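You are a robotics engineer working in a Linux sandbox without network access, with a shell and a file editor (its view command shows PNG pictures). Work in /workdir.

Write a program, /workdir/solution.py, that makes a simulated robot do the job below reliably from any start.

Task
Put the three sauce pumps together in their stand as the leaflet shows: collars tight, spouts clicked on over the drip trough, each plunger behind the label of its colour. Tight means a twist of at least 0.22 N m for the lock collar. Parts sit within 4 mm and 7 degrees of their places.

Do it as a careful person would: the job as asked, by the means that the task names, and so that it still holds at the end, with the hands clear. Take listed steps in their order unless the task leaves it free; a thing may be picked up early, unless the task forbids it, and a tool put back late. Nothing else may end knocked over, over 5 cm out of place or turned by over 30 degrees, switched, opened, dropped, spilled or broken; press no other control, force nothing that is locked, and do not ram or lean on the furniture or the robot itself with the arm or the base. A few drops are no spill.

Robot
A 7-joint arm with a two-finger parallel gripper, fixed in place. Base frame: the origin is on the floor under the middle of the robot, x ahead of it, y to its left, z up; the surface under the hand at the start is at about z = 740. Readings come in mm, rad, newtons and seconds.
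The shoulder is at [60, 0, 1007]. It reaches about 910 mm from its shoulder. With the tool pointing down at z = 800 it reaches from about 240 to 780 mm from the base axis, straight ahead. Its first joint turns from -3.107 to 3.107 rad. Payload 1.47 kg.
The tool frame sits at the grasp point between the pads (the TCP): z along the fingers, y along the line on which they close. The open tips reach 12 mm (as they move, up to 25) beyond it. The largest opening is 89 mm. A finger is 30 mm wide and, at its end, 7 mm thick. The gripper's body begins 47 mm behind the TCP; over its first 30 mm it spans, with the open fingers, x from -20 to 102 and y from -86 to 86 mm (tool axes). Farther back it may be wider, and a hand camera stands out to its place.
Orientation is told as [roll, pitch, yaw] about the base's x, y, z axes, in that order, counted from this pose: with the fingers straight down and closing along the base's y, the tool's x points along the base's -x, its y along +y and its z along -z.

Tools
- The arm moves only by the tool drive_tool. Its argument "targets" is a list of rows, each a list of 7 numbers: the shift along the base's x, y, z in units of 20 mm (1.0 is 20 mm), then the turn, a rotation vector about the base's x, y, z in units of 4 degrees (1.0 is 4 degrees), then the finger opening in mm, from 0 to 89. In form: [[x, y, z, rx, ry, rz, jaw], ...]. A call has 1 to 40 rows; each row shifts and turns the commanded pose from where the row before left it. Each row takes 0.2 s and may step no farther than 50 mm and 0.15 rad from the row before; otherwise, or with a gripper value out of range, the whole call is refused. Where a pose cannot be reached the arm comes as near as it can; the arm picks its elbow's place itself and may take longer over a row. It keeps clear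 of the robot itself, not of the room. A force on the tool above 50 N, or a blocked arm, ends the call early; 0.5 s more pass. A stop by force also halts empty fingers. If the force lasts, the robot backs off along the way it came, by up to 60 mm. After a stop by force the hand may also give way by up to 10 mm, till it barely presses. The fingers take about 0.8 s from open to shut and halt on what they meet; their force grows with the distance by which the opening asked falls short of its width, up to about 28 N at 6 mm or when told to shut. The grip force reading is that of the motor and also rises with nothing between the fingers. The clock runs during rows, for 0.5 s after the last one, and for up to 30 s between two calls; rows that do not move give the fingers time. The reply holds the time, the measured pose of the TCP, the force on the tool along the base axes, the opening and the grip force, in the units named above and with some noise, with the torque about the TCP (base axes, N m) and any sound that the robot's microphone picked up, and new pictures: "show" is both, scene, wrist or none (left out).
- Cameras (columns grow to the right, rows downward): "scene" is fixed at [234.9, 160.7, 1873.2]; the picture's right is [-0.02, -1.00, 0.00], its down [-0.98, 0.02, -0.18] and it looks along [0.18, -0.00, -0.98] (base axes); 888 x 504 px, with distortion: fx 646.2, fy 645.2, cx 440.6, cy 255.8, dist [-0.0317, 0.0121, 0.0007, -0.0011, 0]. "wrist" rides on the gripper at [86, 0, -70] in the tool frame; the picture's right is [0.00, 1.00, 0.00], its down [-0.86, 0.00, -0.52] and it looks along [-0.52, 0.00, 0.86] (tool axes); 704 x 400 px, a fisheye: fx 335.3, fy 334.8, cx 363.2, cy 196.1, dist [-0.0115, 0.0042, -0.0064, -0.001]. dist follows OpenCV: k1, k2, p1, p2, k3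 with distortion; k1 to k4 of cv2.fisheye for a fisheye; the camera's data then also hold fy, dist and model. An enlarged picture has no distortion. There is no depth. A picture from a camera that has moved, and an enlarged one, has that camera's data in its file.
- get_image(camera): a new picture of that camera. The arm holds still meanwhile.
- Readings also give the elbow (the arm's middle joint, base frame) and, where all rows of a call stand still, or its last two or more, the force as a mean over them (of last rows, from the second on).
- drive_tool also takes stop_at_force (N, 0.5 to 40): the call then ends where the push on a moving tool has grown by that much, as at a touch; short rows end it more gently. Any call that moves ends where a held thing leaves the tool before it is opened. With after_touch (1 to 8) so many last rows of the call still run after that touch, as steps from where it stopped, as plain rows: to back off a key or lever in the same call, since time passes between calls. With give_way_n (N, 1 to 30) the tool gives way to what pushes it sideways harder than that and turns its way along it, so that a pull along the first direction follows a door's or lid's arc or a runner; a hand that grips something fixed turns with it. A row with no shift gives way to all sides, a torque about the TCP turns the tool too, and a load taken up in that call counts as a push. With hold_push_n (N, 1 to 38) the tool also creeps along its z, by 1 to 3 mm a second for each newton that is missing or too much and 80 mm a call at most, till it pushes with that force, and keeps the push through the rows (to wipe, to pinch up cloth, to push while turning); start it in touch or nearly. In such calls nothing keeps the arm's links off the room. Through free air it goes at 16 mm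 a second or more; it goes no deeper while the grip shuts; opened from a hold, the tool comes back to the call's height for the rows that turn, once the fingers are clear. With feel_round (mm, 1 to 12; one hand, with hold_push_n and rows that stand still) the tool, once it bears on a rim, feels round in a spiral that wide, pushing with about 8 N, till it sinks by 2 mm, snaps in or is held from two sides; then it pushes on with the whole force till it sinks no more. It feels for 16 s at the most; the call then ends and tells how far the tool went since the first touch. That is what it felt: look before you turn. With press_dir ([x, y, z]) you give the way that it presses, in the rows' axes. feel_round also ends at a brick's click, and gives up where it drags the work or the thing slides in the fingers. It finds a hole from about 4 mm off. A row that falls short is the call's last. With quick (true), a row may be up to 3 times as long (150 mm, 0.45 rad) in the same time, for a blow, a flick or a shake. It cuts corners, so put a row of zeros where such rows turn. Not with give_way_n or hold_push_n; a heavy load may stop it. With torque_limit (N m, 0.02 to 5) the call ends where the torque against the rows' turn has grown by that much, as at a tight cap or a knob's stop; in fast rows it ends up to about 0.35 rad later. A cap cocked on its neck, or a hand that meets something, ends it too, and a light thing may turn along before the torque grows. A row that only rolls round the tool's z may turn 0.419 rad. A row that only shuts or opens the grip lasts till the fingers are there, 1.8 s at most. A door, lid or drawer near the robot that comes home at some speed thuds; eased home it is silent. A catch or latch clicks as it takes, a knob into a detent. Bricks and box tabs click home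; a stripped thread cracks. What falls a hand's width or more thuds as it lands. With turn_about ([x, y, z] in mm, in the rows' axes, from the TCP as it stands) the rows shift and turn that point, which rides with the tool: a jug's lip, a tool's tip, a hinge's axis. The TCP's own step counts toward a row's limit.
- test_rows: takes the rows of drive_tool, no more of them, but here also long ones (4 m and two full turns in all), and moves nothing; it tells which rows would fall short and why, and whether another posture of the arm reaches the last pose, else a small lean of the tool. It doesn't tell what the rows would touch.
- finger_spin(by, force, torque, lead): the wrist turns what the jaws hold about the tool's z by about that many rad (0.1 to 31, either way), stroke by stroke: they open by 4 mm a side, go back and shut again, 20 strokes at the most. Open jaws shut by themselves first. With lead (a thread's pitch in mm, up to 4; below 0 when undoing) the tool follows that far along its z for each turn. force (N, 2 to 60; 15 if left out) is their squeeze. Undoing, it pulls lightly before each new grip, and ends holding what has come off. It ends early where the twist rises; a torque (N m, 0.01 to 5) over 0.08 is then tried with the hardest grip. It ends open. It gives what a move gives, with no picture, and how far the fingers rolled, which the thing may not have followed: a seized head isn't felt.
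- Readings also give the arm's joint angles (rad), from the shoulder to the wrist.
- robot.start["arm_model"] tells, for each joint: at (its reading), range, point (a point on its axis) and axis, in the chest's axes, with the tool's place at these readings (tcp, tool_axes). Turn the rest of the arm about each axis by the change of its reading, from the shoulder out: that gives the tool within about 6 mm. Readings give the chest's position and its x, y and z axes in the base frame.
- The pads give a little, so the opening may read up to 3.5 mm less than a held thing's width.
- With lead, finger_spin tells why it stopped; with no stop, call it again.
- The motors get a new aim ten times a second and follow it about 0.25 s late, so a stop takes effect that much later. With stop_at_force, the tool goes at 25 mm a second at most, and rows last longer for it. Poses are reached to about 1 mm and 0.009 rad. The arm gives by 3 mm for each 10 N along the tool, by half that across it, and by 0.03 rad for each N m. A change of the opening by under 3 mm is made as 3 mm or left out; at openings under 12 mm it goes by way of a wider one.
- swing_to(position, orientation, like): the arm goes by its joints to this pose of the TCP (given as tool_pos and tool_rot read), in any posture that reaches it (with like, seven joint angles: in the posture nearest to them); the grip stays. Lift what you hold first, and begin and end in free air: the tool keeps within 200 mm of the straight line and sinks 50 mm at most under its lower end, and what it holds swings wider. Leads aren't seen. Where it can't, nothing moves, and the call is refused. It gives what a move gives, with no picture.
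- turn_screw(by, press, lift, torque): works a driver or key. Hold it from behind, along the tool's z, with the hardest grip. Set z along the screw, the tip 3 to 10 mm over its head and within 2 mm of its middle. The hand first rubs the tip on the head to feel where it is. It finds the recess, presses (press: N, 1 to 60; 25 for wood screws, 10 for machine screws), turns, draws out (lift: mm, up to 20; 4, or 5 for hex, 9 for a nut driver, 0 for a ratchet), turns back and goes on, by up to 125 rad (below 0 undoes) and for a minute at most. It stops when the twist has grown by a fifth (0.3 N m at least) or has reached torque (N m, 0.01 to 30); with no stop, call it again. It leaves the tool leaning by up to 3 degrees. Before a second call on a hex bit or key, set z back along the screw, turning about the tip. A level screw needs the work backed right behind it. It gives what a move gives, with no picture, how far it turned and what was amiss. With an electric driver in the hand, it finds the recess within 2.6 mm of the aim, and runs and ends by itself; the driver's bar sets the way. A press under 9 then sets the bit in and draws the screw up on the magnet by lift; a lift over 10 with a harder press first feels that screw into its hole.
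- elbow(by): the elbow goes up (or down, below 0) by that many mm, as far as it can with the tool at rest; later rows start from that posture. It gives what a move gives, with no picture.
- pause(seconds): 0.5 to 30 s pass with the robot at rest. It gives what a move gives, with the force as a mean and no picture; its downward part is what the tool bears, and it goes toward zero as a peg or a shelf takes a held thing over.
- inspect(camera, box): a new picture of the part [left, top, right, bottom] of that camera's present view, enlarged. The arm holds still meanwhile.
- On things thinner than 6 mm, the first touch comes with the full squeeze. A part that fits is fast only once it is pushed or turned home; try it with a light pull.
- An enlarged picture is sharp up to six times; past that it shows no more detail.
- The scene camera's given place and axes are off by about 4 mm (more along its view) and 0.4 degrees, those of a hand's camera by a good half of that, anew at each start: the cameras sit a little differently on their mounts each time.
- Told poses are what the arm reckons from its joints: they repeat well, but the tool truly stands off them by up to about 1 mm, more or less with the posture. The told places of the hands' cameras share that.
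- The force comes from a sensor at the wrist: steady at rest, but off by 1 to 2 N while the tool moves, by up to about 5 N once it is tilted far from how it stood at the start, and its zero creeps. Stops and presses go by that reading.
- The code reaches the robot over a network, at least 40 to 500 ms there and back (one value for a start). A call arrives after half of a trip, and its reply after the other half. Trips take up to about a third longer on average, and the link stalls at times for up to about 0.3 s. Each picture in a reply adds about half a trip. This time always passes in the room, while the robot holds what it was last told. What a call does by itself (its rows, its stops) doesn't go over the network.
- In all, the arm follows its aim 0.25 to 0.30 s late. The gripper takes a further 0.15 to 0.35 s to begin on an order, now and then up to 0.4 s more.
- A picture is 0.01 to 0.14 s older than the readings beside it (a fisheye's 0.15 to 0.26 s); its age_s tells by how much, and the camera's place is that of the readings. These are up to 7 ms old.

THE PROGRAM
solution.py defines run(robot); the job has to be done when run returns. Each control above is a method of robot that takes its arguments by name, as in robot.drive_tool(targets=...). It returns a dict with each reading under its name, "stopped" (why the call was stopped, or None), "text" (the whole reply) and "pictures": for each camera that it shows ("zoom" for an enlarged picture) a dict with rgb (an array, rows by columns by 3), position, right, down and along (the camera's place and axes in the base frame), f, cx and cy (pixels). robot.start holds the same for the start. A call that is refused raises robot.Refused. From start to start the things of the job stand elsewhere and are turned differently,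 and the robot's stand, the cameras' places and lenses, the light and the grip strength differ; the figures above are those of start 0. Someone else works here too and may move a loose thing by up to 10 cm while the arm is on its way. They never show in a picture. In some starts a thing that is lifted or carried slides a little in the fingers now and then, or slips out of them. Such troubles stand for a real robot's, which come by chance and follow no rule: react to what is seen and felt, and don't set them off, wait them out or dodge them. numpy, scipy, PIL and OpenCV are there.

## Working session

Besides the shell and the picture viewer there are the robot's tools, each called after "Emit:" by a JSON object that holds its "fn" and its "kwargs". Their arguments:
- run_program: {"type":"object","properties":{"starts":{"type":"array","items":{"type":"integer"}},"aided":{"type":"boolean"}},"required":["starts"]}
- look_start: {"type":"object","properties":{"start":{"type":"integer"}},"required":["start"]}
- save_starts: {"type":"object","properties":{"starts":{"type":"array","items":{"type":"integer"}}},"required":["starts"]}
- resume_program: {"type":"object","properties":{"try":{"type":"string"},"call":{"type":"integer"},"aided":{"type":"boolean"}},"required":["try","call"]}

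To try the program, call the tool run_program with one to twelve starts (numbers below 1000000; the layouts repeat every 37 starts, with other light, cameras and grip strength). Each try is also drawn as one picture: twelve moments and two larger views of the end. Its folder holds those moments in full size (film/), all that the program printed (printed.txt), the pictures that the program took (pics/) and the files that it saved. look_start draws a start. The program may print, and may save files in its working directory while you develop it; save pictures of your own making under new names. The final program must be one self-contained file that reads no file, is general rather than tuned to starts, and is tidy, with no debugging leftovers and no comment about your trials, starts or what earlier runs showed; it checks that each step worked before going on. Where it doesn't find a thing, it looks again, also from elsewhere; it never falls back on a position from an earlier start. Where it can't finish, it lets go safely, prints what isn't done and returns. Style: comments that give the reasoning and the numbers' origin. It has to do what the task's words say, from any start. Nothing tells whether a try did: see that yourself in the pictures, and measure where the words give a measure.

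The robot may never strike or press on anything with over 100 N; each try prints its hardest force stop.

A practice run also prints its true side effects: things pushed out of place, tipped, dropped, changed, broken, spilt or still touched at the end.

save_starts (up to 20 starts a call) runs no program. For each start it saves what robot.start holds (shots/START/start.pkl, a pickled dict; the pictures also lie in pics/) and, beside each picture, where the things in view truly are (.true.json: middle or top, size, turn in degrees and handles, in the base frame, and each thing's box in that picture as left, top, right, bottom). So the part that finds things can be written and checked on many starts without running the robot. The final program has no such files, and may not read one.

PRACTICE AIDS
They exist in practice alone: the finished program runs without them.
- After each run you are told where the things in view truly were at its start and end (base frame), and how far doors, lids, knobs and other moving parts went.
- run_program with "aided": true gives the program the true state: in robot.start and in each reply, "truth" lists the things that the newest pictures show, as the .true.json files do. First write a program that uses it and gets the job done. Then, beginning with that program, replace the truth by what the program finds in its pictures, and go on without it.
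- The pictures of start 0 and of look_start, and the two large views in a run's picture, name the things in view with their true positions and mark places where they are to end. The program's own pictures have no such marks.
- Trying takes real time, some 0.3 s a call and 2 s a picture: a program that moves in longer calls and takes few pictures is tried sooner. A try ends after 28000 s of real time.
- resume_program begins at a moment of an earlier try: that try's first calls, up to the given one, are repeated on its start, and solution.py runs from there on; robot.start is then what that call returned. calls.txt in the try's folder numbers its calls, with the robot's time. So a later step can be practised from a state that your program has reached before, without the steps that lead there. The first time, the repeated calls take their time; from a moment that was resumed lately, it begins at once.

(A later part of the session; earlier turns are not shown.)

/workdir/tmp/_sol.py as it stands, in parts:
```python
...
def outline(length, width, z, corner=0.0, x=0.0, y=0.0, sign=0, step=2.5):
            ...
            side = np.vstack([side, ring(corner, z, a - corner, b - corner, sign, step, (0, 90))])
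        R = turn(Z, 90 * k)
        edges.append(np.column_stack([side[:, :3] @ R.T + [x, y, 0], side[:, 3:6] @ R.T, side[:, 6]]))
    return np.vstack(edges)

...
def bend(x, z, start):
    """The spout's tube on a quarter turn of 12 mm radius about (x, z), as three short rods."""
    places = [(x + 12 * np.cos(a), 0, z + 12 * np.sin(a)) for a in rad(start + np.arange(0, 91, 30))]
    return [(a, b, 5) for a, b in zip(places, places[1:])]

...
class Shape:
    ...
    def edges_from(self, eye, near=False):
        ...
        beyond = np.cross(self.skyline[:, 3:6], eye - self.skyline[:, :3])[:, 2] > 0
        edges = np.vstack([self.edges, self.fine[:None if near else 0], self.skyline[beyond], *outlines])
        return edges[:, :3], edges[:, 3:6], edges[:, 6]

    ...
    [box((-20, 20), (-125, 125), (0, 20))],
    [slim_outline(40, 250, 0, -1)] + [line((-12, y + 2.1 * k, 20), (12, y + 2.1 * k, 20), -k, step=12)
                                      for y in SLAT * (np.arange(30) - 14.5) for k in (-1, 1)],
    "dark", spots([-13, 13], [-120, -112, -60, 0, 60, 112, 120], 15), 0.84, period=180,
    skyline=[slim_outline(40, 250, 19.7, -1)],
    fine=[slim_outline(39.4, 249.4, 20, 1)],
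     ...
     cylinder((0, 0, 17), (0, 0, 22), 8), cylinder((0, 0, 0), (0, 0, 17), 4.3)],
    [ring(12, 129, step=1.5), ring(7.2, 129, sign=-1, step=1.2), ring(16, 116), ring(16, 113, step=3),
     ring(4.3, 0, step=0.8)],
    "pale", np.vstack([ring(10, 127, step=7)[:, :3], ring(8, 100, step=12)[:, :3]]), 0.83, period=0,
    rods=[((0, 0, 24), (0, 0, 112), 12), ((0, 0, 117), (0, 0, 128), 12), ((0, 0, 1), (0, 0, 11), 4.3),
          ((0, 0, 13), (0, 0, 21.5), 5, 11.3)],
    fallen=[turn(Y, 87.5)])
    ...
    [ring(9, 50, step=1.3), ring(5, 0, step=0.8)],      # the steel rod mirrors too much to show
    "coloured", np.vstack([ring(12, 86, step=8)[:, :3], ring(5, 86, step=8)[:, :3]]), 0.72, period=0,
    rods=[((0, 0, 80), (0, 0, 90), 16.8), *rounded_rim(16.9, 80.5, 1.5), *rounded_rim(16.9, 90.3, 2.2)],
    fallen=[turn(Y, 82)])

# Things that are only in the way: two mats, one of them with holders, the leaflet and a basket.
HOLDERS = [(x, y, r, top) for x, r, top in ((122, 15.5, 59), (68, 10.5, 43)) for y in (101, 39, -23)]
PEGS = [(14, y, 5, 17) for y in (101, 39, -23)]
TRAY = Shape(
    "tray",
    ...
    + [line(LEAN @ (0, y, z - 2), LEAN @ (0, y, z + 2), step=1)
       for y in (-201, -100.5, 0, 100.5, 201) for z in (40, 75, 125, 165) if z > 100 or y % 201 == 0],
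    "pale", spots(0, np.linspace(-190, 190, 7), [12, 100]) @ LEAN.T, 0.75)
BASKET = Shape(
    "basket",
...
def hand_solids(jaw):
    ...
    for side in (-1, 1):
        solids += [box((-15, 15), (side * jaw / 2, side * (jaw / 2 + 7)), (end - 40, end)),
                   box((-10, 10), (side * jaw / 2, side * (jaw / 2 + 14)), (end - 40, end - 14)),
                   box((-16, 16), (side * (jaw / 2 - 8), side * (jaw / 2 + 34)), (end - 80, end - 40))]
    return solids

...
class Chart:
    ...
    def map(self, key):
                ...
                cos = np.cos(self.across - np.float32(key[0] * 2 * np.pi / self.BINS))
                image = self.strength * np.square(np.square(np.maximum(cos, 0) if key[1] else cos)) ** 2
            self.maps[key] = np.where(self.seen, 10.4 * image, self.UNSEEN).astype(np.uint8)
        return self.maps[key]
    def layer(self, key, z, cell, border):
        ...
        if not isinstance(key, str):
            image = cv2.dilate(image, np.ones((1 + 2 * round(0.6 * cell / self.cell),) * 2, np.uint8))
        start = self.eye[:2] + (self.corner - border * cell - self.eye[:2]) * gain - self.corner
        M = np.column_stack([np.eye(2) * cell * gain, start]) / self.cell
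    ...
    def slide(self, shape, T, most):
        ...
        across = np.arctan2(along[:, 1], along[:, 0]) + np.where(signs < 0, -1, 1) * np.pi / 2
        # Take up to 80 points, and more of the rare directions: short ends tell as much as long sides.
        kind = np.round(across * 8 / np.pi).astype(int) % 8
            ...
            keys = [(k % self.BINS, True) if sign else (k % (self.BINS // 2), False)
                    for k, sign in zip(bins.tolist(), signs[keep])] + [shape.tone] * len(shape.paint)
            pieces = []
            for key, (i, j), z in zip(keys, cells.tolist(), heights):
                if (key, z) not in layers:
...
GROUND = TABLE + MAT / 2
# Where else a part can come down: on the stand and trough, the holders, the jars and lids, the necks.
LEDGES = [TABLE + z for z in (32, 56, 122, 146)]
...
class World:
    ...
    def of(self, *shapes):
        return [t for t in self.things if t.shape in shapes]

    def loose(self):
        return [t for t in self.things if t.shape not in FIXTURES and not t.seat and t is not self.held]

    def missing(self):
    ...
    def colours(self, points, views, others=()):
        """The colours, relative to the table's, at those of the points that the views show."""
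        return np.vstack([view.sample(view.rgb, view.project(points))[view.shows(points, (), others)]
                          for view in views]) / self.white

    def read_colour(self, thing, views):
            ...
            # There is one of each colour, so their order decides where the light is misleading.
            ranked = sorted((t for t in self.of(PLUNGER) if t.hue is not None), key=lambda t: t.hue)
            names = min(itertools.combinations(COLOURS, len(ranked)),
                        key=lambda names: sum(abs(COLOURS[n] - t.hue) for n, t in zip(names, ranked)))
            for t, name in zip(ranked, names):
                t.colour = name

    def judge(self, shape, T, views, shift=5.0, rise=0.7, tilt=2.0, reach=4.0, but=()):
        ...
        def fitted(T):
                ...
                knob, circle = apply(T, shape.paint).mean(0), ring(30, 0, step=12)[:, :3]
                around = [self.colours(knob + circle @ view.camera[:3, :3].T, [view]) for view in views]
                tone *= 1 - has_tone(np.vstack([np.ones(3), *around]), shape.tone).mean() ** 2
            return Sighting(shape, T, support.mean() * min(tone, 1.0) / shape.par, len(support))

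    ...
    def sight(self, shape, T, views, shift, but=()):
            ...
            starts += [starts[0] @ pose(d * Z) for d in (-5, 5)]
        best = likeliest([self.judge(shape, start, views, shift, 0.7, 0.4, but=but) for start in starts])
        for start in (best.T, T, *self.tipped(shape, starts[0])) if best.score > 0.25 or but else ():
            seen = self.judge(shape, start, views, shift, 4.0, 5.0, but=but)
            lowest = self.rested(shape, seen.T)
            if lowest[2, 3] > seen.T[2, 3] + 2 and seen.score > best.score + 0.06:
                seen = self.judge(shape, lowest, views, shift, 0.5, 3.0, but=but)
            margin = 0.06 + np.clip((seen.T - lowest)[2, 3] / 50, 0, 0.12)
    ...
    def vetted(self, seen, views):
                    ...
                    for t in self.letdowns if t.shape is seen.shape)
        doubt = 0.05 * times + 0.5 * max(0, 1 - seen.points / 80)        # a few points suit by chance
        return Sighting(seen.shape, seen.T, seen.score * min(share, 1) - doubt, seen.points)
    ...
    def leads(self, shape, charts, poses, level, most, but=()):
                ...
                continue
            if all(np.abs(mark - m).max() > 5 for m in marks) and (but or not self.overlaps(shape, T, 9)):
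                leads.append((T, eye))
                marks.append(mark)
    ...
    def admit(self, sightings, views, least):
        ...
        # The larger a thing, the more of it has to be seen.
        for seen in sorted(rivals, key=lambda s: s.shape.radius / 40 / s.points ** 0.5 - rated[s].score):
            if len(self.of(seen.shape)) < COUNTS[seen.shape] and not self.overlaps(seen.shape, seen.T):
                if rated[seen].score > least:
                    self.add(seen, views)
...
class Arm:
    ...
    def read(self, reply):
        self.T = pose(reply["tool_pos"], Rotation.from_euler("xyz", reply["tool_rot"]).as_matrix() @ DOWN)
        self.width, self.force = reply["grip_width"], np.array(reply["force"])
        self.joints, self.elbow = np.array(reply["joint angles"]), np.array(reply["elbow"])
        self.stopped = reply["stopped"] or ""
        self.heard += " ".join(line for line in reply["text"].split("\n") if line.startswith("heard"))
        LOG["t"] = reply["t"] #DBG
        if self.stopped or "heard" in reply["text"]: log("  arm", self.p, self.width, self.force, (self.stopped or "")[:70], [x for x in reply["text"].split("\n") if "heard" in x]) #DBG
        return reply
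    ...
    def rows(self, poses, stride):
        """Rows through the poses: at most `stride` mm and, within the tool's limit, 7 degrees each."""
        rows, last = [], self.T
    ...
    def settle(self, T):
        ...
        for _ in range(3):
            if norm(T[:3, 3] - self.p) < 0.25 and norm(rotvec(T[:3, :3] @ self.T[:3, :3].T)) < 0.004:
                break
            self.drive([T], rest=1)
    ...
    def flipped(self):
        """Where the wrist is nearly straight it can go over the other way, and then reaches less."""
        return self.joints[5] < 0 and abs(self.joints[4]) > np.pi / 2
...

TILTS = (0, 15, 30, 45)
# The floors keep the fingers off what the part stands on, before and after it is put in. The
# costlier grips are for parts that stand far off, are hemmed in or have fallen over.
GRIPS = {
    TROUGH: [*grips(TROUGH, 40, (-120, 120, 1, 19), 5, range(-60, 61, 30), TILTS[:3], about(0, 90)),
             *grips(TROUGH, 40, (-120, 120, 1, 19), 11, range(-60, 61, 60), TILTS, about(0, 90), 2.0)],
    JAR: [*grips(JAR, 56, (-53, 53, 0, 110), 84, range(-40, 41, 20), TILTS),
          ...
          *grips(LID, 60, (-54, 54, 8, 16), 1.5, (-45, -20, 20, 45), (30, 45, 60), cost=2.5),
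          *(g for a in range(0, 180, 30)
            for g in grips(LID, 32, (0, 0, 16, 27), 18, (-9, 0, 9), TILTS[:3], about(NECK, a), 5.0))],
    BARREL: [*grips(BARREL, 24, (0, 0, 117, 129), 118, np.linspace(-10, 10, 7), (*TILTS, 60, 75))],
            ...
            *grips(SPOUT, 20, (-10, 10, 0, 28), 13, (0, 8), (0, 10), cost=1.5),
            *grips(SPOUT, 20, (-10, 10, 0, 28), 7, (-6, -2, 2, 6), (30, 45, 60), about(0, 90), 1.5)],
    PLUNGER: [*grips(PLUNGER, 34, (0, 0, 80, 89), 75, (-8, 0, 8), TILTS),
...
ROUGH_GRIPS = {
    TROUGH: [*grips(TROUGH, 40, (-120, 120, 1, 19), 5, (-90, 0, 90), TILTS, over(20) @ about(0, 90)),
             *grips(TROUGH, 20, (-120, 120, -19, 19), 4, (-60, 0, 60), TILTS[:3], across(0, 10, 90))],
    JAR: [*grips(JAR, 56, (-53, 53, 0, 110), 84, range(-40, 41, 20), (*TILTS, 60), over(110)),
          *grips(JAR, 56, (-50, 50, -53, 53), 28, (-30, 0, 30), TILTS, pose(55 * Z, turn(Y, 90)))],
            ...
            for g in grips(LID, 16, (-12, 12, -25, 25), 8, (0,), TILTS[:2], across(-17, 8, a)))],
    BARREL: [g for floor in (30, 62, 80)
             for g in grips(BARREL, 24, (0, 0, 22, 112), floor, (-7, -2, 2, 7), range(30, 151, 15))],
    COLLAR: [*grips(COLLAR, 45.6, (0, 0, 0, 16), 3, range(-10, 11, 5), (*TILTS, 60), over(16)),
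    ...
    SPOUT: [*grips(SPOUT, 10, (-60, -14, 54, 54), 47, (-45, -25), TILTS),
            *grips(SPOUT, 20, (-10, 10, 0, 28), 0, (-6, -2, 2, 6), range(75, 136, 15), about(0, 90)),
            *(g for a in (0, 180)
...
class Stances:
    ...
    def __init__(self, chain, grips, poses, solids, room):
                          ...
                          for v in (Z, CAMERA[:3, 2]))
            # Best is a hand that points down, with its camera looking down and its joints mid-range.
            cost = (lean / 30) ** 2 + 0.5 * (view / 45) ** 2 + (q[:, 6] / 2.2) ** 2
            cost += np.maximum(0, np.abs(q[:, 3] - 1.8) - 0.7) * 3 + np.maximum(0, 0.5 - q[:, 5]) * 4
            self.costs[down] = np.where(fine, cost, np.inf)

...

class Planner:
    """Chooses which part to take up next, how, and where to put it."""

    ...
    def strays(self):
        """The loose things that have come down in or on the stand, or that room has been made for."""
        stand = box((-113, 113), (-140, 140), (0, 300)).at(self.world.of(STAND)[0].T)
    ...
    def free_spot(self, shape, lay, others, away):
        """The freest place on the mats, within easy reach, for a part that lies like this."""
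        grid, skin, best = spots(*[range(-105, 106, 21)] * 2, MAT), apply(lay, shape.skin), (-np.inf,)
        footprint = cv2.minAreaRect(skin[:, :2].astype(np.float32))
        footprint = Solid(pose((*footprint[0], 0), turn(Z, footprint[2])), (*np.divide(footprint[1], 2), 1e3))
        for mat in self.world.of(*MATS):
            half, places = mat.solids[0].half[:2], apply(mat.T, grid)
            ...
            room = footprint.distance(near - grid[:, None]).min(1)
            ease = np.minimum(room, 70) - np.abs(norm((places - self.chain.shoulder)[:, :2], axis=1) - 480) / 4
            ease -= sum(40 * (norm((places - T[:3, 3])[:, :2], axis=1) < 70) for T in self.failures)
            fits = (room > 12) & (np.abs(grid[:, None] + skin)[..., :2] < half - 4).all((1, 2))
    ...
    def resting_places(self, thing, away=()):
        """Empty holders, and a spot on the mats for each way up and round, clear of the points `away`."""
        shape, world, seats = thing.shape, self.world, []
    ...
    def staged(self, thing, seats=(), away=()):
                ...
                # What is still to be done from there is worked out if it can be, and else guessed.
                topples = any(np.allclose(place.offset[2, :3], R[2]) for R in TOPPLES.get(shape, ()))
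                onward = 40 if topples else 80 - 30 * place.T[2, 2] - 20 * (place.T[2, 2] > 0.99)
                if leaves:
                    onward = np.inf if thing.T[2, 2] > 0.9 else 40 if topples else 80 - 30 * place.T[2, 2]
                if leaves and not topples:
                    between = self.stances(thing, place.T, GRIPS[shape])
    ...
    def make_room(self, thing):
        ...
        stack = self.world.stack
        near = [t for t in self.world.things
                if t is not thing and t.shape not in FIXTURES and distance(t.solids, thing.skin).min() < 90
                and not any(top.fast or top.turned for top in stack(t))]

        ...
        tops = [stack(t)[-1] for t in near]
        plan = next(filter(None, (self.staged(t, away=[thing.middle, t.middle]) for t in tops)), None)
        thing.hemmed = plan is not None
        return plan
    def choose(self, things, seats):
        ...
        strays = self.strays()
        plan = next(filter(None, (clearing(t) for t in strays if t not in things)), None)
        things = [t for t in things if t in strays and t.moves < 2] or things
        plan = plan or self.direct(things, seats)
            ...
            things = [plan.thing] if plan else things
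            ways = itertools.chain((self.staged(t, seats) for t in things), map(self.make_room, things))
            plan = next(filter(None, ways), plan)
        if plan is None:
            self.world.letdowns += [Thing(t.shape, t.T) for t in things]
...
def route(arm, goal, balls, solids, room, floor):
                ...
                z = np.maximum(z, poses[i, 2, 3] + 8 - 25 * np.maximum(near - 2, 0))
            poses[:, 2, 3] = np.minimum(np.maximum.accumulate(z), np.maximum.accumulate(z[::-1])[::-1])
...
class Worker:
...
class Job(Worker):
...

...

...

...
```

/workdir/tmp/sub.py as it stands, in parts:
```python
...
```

```bash
cd /workdir/tmp; cat > ../src/00_about.py <<'E'
"""Put three sauce pumps together in their stand, in the leaflet's order: drip trough, jars, lids,
barrels, lock collars, spouts, plungers.

Seeing. The hand's camera looks over the whole bench. Each thing has a model of its edges, which is
first searched for in the pictures and then fitted to them. The stand, seen from three sides, also
gives the camera's error on its mount, and its labels give the order of the colours.

Handling. A part is looked at again just before it is gripped, with a grip that leaves the hand room
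both there and at the seat. Over the seat one picture shows part and seat together, and the part is
lowered by feel. Collars are turned till they hold the twist, and spouts pushed till they click.

Checking. Each part is looked at in its seat, and the whole stand at the end. What has been moved or
has slipped is searched for anew, and laid down for a better grip if need be.
"""
E
cat > e2.py <<'E'
from sub import sub
sub('20_','''        R = turn(Z, 90 * k)
        edges.append(np.column_stack([side[:, :3] @ R.T + [x, y, 0], side[:, 3:6] @ R.T, side[:, 6]]))
''','''        T = pose((x, y, 0), turn(Z, 90 * k))
        places, directions = apply(T, side[:, :3]), side[:, 3:6] @ T[:3, :3].T
        edges.append(np.column_stack([places, directions, side[:, 6]]))
''')
sub('20_','''    places = [(x + 12 * np.cos(a), 0, z + 12 * np.sin(a)) for a in rad(start + np.arange(0, 91, 30))]
''','''    angles = rad(start + np.arange(0, 91, 30))
    places = [(x + 12 * np.cos(a), 0, z + 12 * np.sin(a)) for a in angles]
''')
sub('20_','''        edges = np.vstack([self.edges, self.fine[:None if near else 0], self.skyline[beyond], *outlines])
''','''        fine = [self.fine] if near else []
        edges = np.vstack([self.edges, *fine, self.skyline[beyond], *outlines])
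''')
sub('20_','''    [slim_outline(40, 250, 0, -1)] + [line((-12, y + 2.1 * k, 20), (12, y + 2.1 * k, 20), -k, step=12)
                                      for y in SLAT * (np.arange(30) - 14.5) for k in (-1, 1)],
''','''    [slim_outline(40, 250, 0, -1)]
    + [line((-12, y + 2.1 * k, 20), (12, y + 2.1 * k, 20), -k, step=12)
       for y in SLAT * (np.arange(30) - 14.5) for k in (-1, 1)],
''')
sub('20_','''    [ring(12, 129, step=1.5), ring(7.2, 129, sign=-1, step=1.2), ring(16, 116), ring(16, 113, step=3),
     ring(4.3, 0, step=0.8)],''','''    [ring(12, 129, step=1.5), ring(7.2, 129, sign=-1, step=1.2), ring(16, 116),
     ring(16, 113, step=3), ring(4.3, 0, step=0.8)],''')
sub('20_','''    rods=[((0, 0, 24), (0, 0, 112), 12), ((0, 0, 117), (0, 0, 128), 12), ((0, 0, 1), (0, 0, 11), 4.3),
          ((0, 0, 13), (0, 0, 21.5), 5, 11.3)],''','''    rods=[((0, 0, 24), (0, 0, 112), 12), ((0, 0, 117), (0, 0, 128), 12),
          ((0, 0, 1), (0, 0, 11), 4.3), ((0, 0, 13), (0, 0, 21.5), 5, 11.3)],''')
sub('20_','''    "coloured", np.vstack([ring(12, 86, step=8)[:, :3], ring(5, 86, step=8)[:, :3]]), 0.72, period=0,
    rods=[((0, 0, 80), (0, 0, 90), 16.8), *rounded_rim(16.9, 80.5, 1.5), *rounded_rim(16.9, 90.3, 2.2)],
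''','''    "coloured", np.vstack([ring(12, 86, step=8), ring(5, 86, step=8)])[:, :3], 0.72, period=0,
    rods=[((0, 0, 80), (0, 0, 90), 16.8), *rounded_rim(16.9, 80.5, 1.5),
          *rounded_rim(16.9, 90.3, 2.2)],
''')
sub('20_','''HOLDERS = [(x, y, r, top) for x, r, top in ((122, 15.5, 59), (68, 10.5, 43)) for y in (101, 39, -23)]
PEGS = [(14, y, 5, 17) for y in (101, 39, -23)]
''','''ROWS = (101, 39, -23)
HOLDERS = [(x, y, r, top) for x, r, top in ((122, 15.5, 59), (68, 10.5, 43)) for y in ROWS]
PEGS = [(14, y, 5, 17) for y in ROWS]
''')
sub('20_','''       for y in (-201, -100.5, 0, 100.5, 201) for z in (40, 75, 125, 165) if z > 100 or y % 201 == 0],
''','''       for y in (-201, -100.5, 0, 100.5, 201) for z in (40, 75, 125, 165)
       if z > 100 or y % 201 == 0],
''')
sub('20_','''        solids += [box((-15, 15), (side * jaw / 2, side * (jaw / 2 + 7)), (end - 40, end)),
                   box((-10, 10), (side * jaw / 2, side * (jaw / 2 + 14)), (end - 40, end - 14)),
                   box((-16, 16), (side * (jaw / 2 - 8), side * (jaw / 2 + 34)), (end - 80, end - 40))]
''','''        pad = side * jaw / 2
        solids += [box((-15, 15), (pad, pad + 7 * side), (end - 40, end)),
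                   box((-10, 10), (pad, pad + 14 * side), (end - 40, end - 14)),
                   box((-16, 16), (pad - 8 * side, pad + 34 * side), (end - 80, end - 40))]
''')
sub('35_','''                image = self.strength * np.square(np.square(np.maximum(cos, 0) if key[1] else cos)) ** 2
''','''                cos = np.maximum(cos, 0) if key[1] else cos
                image = self.strength * np.square(np.square(cos)) ** 2
''')
sub('35_','''            image = cv2.dilate(image, np.ones((1 + 2 * round(0.6 * cell / self.cell),) * 2, np.uint8))
''','''            width = 1 + 2 * round(0.6 * cell / self.cell)
            image = cv2.dilate(image, np.ones((width, width), np.uint8))
''')
sub('35_','''# Take up to 80 points, and more of the rare directions: short ends tell as much as long sides.''','''# Take up to 80 points, and more of rare directions: short ends tell as much as long sides.''')
sub('35_','''                    for k, sign in zip(bins.tolist(), signs[keep])] + [shape.tone] * len(shape.paint)
''','''                    for k, sign in zip(bins.tolist(), signs[keep])]
            keys += [shape.tone] * len(shape.paint)
''')
sub('40_','''# Where else a part can come down: on the stand and trough, the holders, the jars and lids, the necks.''','''# Where else a part can come down: on stand and trough, on holders, on jars and lids, on the necks.''')
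sub('40_','''        return [t for t in self.things if t.shape not in FIXTURES and not t.seat and t is not self.held]
''','''        return [t for t in self.things
                if t.shape not in FIXTURES and not t.seat and t is not self.held]
''')
sub('40_','''        return np.vstack([view.sample(view.rgb, view.project(points))[view.shows(points, (), others)]
                          for view in views]) / self.white
''','''        samples = [view.sample(view.rgb, view.project(points))[view.shows(points, (), others)]
                   for view in views]
        return np.vstack(samples) / self.white
''')
sub('40_','''            ranked = sorted((t for t in self.of(PLUNGER) if t.hue is not None), key=lambda t: t.hue)
            names = min(itertools.combinations(COLOURS, len(ranked)),
                        key=lambda names: sum(abs(COLOURS[n] - t.hue) for n, t in zip(names, ranked)))
            for t, name in zip(ranked, names):
''','''            known = sorted((t for t in self.of(PLUNGER) if t.hue is not None), key=lambda t: t.hue)
            pairs = min((list(zip(known, names))
                         for names in itertools.combinations(COLOURS, len(known))),
                        key=lambda pairs: sum(abs(COLOURS[name] - t.hue) for t, name in pairs))
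            for t, name in pairs:
''')
sub('40_','''                around = [self.colours(knob + circle @ view.camera[:3, :3].T, [view]) for view in views]
''','''                around = [self.colours(knob + circle @ view.camera[:3, :3].T, [view])
                          for view in views]
''')
sub('40_','''        best = likeliest([self.judge(shape, start, views, shift, 0.7, 0.4, but=but) for start in starts])
        for start in (best.T, T, *self.tipped(shape, starts[0])) if best.score > 0.25 or but else ():
''','''        best = likeliest([self.judge(shape, start, views, shift, 0.7, 0.4, but=but)
                          for start in starts])
        if best.score <= 0.25 and not but:
            return best
        for start in (best.T, T, *self.tipped(shape, starts[0])):
''')
sub('40_','''seen.points / 80)        # a few points suit by chance''','''seen.points / 80)       # few points suit by chance''')
sub('40_','''            if all(np.abs(mark - m).max() > 5 for m in marks) and (but or not self.overlaps(shape, T, 9)):
''','''            new = all(np.abs(mark - m).max() > 5 for m in marks)
            if new and (but or not self.overlaps(shape, T, 9)):
''')
sub('40_','''        for seen in sorted(rivals, key=lambda s: s.shape.radius / 40 / s.points ** 0.5 - rated[s].score):
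            if len(self.of(seen.shape)) < COUNTS[seen.shape] and not self.overlaps(seen.shape, seen.T):
''','''        rivals.sort(key=lambda seen: seen.shape.radius / 40 / seen.points ** 0.5 - rated[seen].score)
        for seen in rivals:
            wanted = len(self.of(seen.shape)) < COUNTS[seen.shape]
            if wanted and not self.overlaps(seen.shape, seen.T):
'''.replace("key=lambda seen: seen.shape.radius / 40 / seen.points ** 0.5 - rated[seen].score","key=lambda s: s.shape.radius / 40 / s.points ** 0.5 - rated[s].score"))
sub('50_','''        self.T = pose(reply["tool_pos"], Rotation.from_euler("xyz", reply["tool_rot"]).as_matrix() @ DOWN)
''','''        turned = Rotation.from_euler("xyz", reply["tool_rot"]).as_matrix()
        self.T = pose(reply["tool_pos"], turned @ DOWN)
''')
sub('50_','''        self.heard += " ".join(line for line in reply["text"].split("\\n") if line.startswith("heard"))
''','''        self.heard += " ".join(row for row in reply["text"].split("\\n") if row.startswith("heard"))
''')
sub('50_','''"""Rows through the poses: at most `stride` mm and, within the tool's limit, 7 degrees each."""''','''"""Rows through the poses, of at most `stride` mm and 7 degrees (8.6 are allowed)."""''')
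sub('50_','''            if norm(T[:3, 3] - self.p) < 0.25 and norm(rotvec(T[:3, :3] @ self.T[:3, :3].T)) < 0.004:
''','''            spin = rotvec(T[:3, :3] @ self.T[:3, :3].T)
            if norm(T[:3, 3] - self.p) < 0.25 and norm(spin) < 0.004:
''')
sub('50_','''"""Where the wrist is nearly straight it can go over the other way, and then reaches less."""''','''"""A nearly straight wrist can go over the other way, and then reaches less."""''')
sub('55_','''             *grips(TROUGH, 40, (-120, 120, 1, 19), 11, range(-60, 61, 60), TILTS, about(0, 90), 2.0)],''','''             *grips(TROUGH, 40, (-120, 120, 1, 19), 11, (-60, 0, 60), TILTS, about(0, 90), 2.0)],''')
sub('55_','''          *(g for a in range(0, 180, 30)
            for g in grips(LID, 32, (0, 0, 16, 27), 18, (-9, 0, 9), TILTS[:3], about(NECK, a), 5.0))],''','''          *(g for a in range(0, 180, 30) for g in grips(LID, 32, (0, 0, 16, 27), 18, (-9, 0, 9),
                                                        TILTS[:3], about(NECK, a), 5.0))],''')
sub('55_','''            *grips(SPOUT, 20, (-10, 10, 0, 28), 7, (-6, -2, 2, 6), (30, 45, 60), about(0, 90), 1.5)],''','''            *grips(SPOUT, 20, (-10, 10, 0, 28), 7, (-6, -2, 2, 6), (30, 45, 60), CROSSWISE, 1.5)],''')
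sub('55_','''TILTS = (0, 15, 30, 45)
''','''TILTS, CROSSWISE = (0, 15, 30, 45), about(0, 90)
''')
sub('55_','''TILTS[:3], about(0, 90)),''','''TILTS[:3], CROSSWISE),''')
sub('55_','''TILTS, about(0, 90), 2.0)],''','''TILTS, CROSSWISE, 2.0)],''')
sub('55_','''TILTS, over(20) @ about(0, 90)),''','''TILTS, over(20) @ CROSSWISE),''')
sub('55_','''             *grips(TROUGH, 20, (-120, 120, -19, 19), 4, (-60, 0, 60), TILTS[:3], across(0, 10, 90))],''','''             *grips(TROUGH, 20, (-120, 120, -19, 19), 4, (-60, 0, 60), TILTS[:3],
                    across(0, 10, 90))],''')
sub('55_','''    BARREL: [g for floor in (30, 62, 80)
             for g in grips(BARREL, 24, (0, 0, 22, 112), floor, (-7, -2, 2, 7), range(30, 151, 15))],''','''    BARREL: [g for floor in (30, 62, 80) for g in grips(BARREL, 24, (0, 0, 22, 112), floor,
                                                        (-7, -2, 2, 7), range(30, 151, 15))],''')
sub('55_','''range(75, 136, 15), about(0, 90)),''','''range(75, 136, 15), CROSSWISE),''')
sub('55_','''            # Best is a hand that points down, with its camera looking down and its joints mid-range.''','''            # Best is a hand that points down, its camera looking down and its joints mid-range.''')
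sub('55_','''            cost += np.maximum(0, np.abs(q[:, 3] - 1.8) - 0.7) * 3 + np.maximum(0, 0.5 - q[:, 5]) * 4
''','''            cost += 3 * np.maximum(0, np.abs(q[:, 3] - 1.8) - 0.7)
            cost += 4 * np.maximum(0, 0.5 - q[:, 5])
''')
sub('55_','''"""The loose things that have come down in or on the stand, or that room has been made for."""''','''"""The loose things that lie in or on the stand, or that room has been made for."""''')
sub('55_','''        grid, skin, best = spots(*[range(-105, 106, 21)] * 2, MAT), apply(lay, shape.skin), (-np.inf,)
        footprint = cv2.minAreaRect(skin[:, :2].astype(np.float32))
        footprint = Solid(pose((*footprint[0], 0), turn(Z, footprint[2])), (*np.divide(footprint[1], 2), 1e3))
''','''        ticks, skin, best = range(-105, 106, 21), apply(lay, shape.skin), (-np.inf,)
        grid = spots(ticks, ticks, MAT)
        (x, y), (length, width), yaw = cv2.minAreaRect(skin[:, :2].astype(np.float32))
        footprint = Solid(pose((x, y, 0), turn(Z, yaw)), (length / 2, width / 2, 1e3))
''')
sub('55_','''            ease = np.minimum(room, 70) - np.abs(norm((places - self.chain.shoulder)[:, :2], axis=1) - 480) / 4
''','''            reach = norm((places - self.chain.shoulder)[:, :2], axis=1)
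            ease = np.minimum(room, 70) - np.abs(reach - 480) / 4
''')
sub('55_','''"""Empty holders, and a spot on the mats for each way up and round, clear of the points `away`."""''','''"""Empty holders, and a spot on the mats for each way up and round; none near `away`."""''')
sub('55_','''                topples = any(np.allclose(place.offset[2, :3], R[2]) for R in TOPPLES.get(shape, ()))
                onward = 40 if topples else 80 - 30 * place.T[2, 2] - 20 * (place.T[2, 2] > 0.99)
                if leaves:
                    onward = np.inf if thing.T[2, 2] > 0.9 else 40 if topples else 80 - 30 * place.T[2, 2]
''','''                up = place.offset[2, :3]
                topples = any(np.allclose(up, R[2]) for R in TOPPLES.get(shape, ()))
                onward = 40 if topples else 80 - 30 * up[2] - 20 * (up[2] > 0.99 and not leaves)
                if leaves and thing.T[2, 2] > 0.9:
                    onward = np.inf
''')
sub('55_','''        near = [t for t in self.world.things
                if t is not thing and t.shape not in FIXTURES and distance(t.solids, thing.skin).min() < 90
''','''        near = [t for t in self.world.things if t is not thing and t.shape not in FIXTURES
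                and distance(t.solids, thing.skin).min() < 90
''')
sub('55_','''        plan = next(filter(None, (self.staged(t, away=[thing.middle, t.middle]) for t in tops)), None)
''','''        plan = first_of(self.staged(t, away=[thing.middle, t.middle]) for t in tops)
''')
sub('55_','''        plan = next(filter(None, (clearing(t) for t in strays if t not in things)), None)
''','''        plan = first_of(clearing(t) for t in strays if t not in things)
''')
sub('55_','''            ways = itertools.chain((self.staged(t, seats) for t in things), map(self.make_room, things))
            plan = next(filter(None, ways), plan)
''','''            plan = (first_of(self.staged(t, seats) for t in things)
                    or first_of(self.make_room(t) for t in things) or plan)
''')
sub('55_','''class Planner:
''','''def first_of(plans):
    return next(filter(None, plans), None)


class Planner:
''')
sub('55_','''            poses[:, 2, 3] = np.minimum(np.maximum.accumulate(z), np.maximum.accumulate(z[::-1])[::-1])
''','''            rising, falling = np.maximum.accumulate(z), np.maximum.accumulate(z[::-1])[::-1]
            poses[:, 2, 3] = np.minimum(rising, falling)
''')
sub('60_','''        reply = self.robot.inspect(camera="wrist", box=[int(v) for v in (*corner, *corner + int(size))])
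''','''        cutout = [int(v) for v in (*corner, *corner + int(size))]
        reply = self.robot.inspect(camera="wrist", box=cutout)
''')
sub('60_','''        for bearing in sorted(bearings, reverse=bool(chain.split(self.arm.T)[1] > np.mean(bearings))):
''','''        backward = bool(chain.split(self.arm.T)[1] > np.mean(bearings))
        for bearing in sorted(bearings, reverse=backward):
''')
sub('60_','''        top = max([TABLE + 40] + [min(s.top, TABLE + 200) for s in solids if s.distance(column).min() < 60])
        centre = np.array([*place[:2], (TABLE + top) / 2])
''','''        top = max([TABLE + 40] + [s.top for s in solids if s.distance(column).min() < 60])
        centre = np.array([*place[:2], TABLE + min(top - TABLE, 200) / 2])
''')
sub('60_','''                    tools.append(pose(centre + 350 * out, swing(axes[:, 2], -out) @ axes) @ inv(CAMERA))
''','''                    camera = pose(centre + 350 * out, swing(axes[:, 2], -out) @ axes)
                    tools.append(camera @ inv(CAMERA))
''')
sub('70_','''# whether the stand has been looked over since the last change''','''# the stand has been looked over since the last change''')
sub('70_','''            seats = [Seat(shape, base, pose(p), depth, final=True)
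                     for base in self.world.of(under) if base.seat or under is STAND for p in places]
''','''            bases = [t for t in self.world.of(under) if t.seat or under is STAND]
            seats = [Seat(shape, t, pose(p), depth, final=True) for t in bases for p in places]
''')
sub('70_','''            places += [(3.5 if t.shape is TRAY else 2.0, t.middle, COUNTS) for t in world.of(STAND, *MATS)]
''','''            places += [(3.5 if t.shape is TRAY else 2.0, t.middle, COUNTS)
                       for t in world.of(STAND, *MATS)]
''')
sub('70_','''"""Go to a pose: straight if it is about under the hand, and else by way of a safe height."""''','''"""Go to a pose: straight if it is about under the hand, else by way of a safe height."""''')
sub('70_','''            raise Trouble(f"the fingers stopped {short:.0f} mm short of the {thing.name}", thing.middle)
''','''            raise Trouble(f"the fingers stopped short of the {thing.name}", thing.middle)
''')
sub('70_','''        sightings = [sighted(0 * sag, 0, 1.0)] + [sighted(d, 0, 2.5) for d in (6 * sag, -7 * X, 7 * X)]
''','''        gripped = sighted(0 * sag, 0, 1.0)
        sightings = [gripped] + [sighted(slide, 0, 2.5) for slide in (6 * sag, -7 * X, 7 * X)]
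''')
sub('70_','''        seen = max(sightings, key=lambda seen: seen.score * min(seen.points / max(sightings[0].points, 1), 1) ** 0.3)
''','''        # A pose that hides more of the part behind the fingers scores well too easily.
        expected = max(gripped.points, 1)
        seen = max(sightings, key=lambda seen: seen.score * min(seen.points / expected, 1) ** 0.3)
''')
sub('70_','''            if norm((plan.leave - before)[:3, 3]) < 15 and norm((plan.leave - before)[:3, :3]) < 0.15:
''','''            change = plan.leave - before
            if norm(change[:3, 3]) < 15 and norm(change[:3, :3]) < 0.15:
''')
sub('70_','''        straight, so if it resists it is rocked about the line on which it can turn in the fingers."""''','''        straight, so if it resists it is rocked about the line on which the fingers let it turn."""''')
sub('70_','''            done = [t for t in self.world.of(shape) if t.seat and (t.fast or shape not in (COLLAR, SPOUT))]
''','''            done = [t for t in self.world.of(shape)
                    if t.seat and (t.fast or shape not in (COLLAR, SPOUT))]
''')
E
cp _sol.py _old.py; python3 e2.py; cd ..; grep -n '.\{101,\}' src/*.py | grep -v '#DBG'; cat > tmp/build.sh <<'E'
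#!/bin/sh
# build.sh dbg|final
cd /workdir
if [ "$1" = final ]; then cat src/*.py | grep -v '#DBG' > solution.py; else cat src/*.py > solution.py; fi
python3 -c "import ast;ast.parse(open('solution.py').read())"; wc -l solution.py
E
chmod +x tmp/build.sh; tmp/build.sh final; python3 -m pyflakes solution.py 2>&1 | head; python3 -m pycodestyle --max-line-length=100 solution.py 2>&1 | head -20
```

```text
2357 solution.py
python3.13: No module named pyflakes
python3.13: No module named pycodestyle
```

```bash
cd /workdir; wc -l src/*.py solution.py; cat tmp/build.sh; ls runs | tail -5
```

```text
    14 src/00_about.py
   143 src/10_geometry.py
    47 src/15_debug.py
   284 src/20_shapes.py
   170 src/30_vision.py
   142 src/35_search.py
   410 src/40_world.py
   151 src/50_arm.py
   434 src/55_plan.py
   177 src/60_worker.py
   469 src/70_job.py
  2357 solution.py
  4798 total
#!/bin/sh
# build.sh dbg|final
cd /workdir
if [ "$1" = final ]; then cat src/*.py | grep -v '#DBG' > solution.py; else cat src/*.py > solution.py; fi
python3 -c "import ast;ast.parse(open('solution.py').read())"; wc -l solution.py
018_start166
018_start168
018_start169
018_start171
018_start174
```

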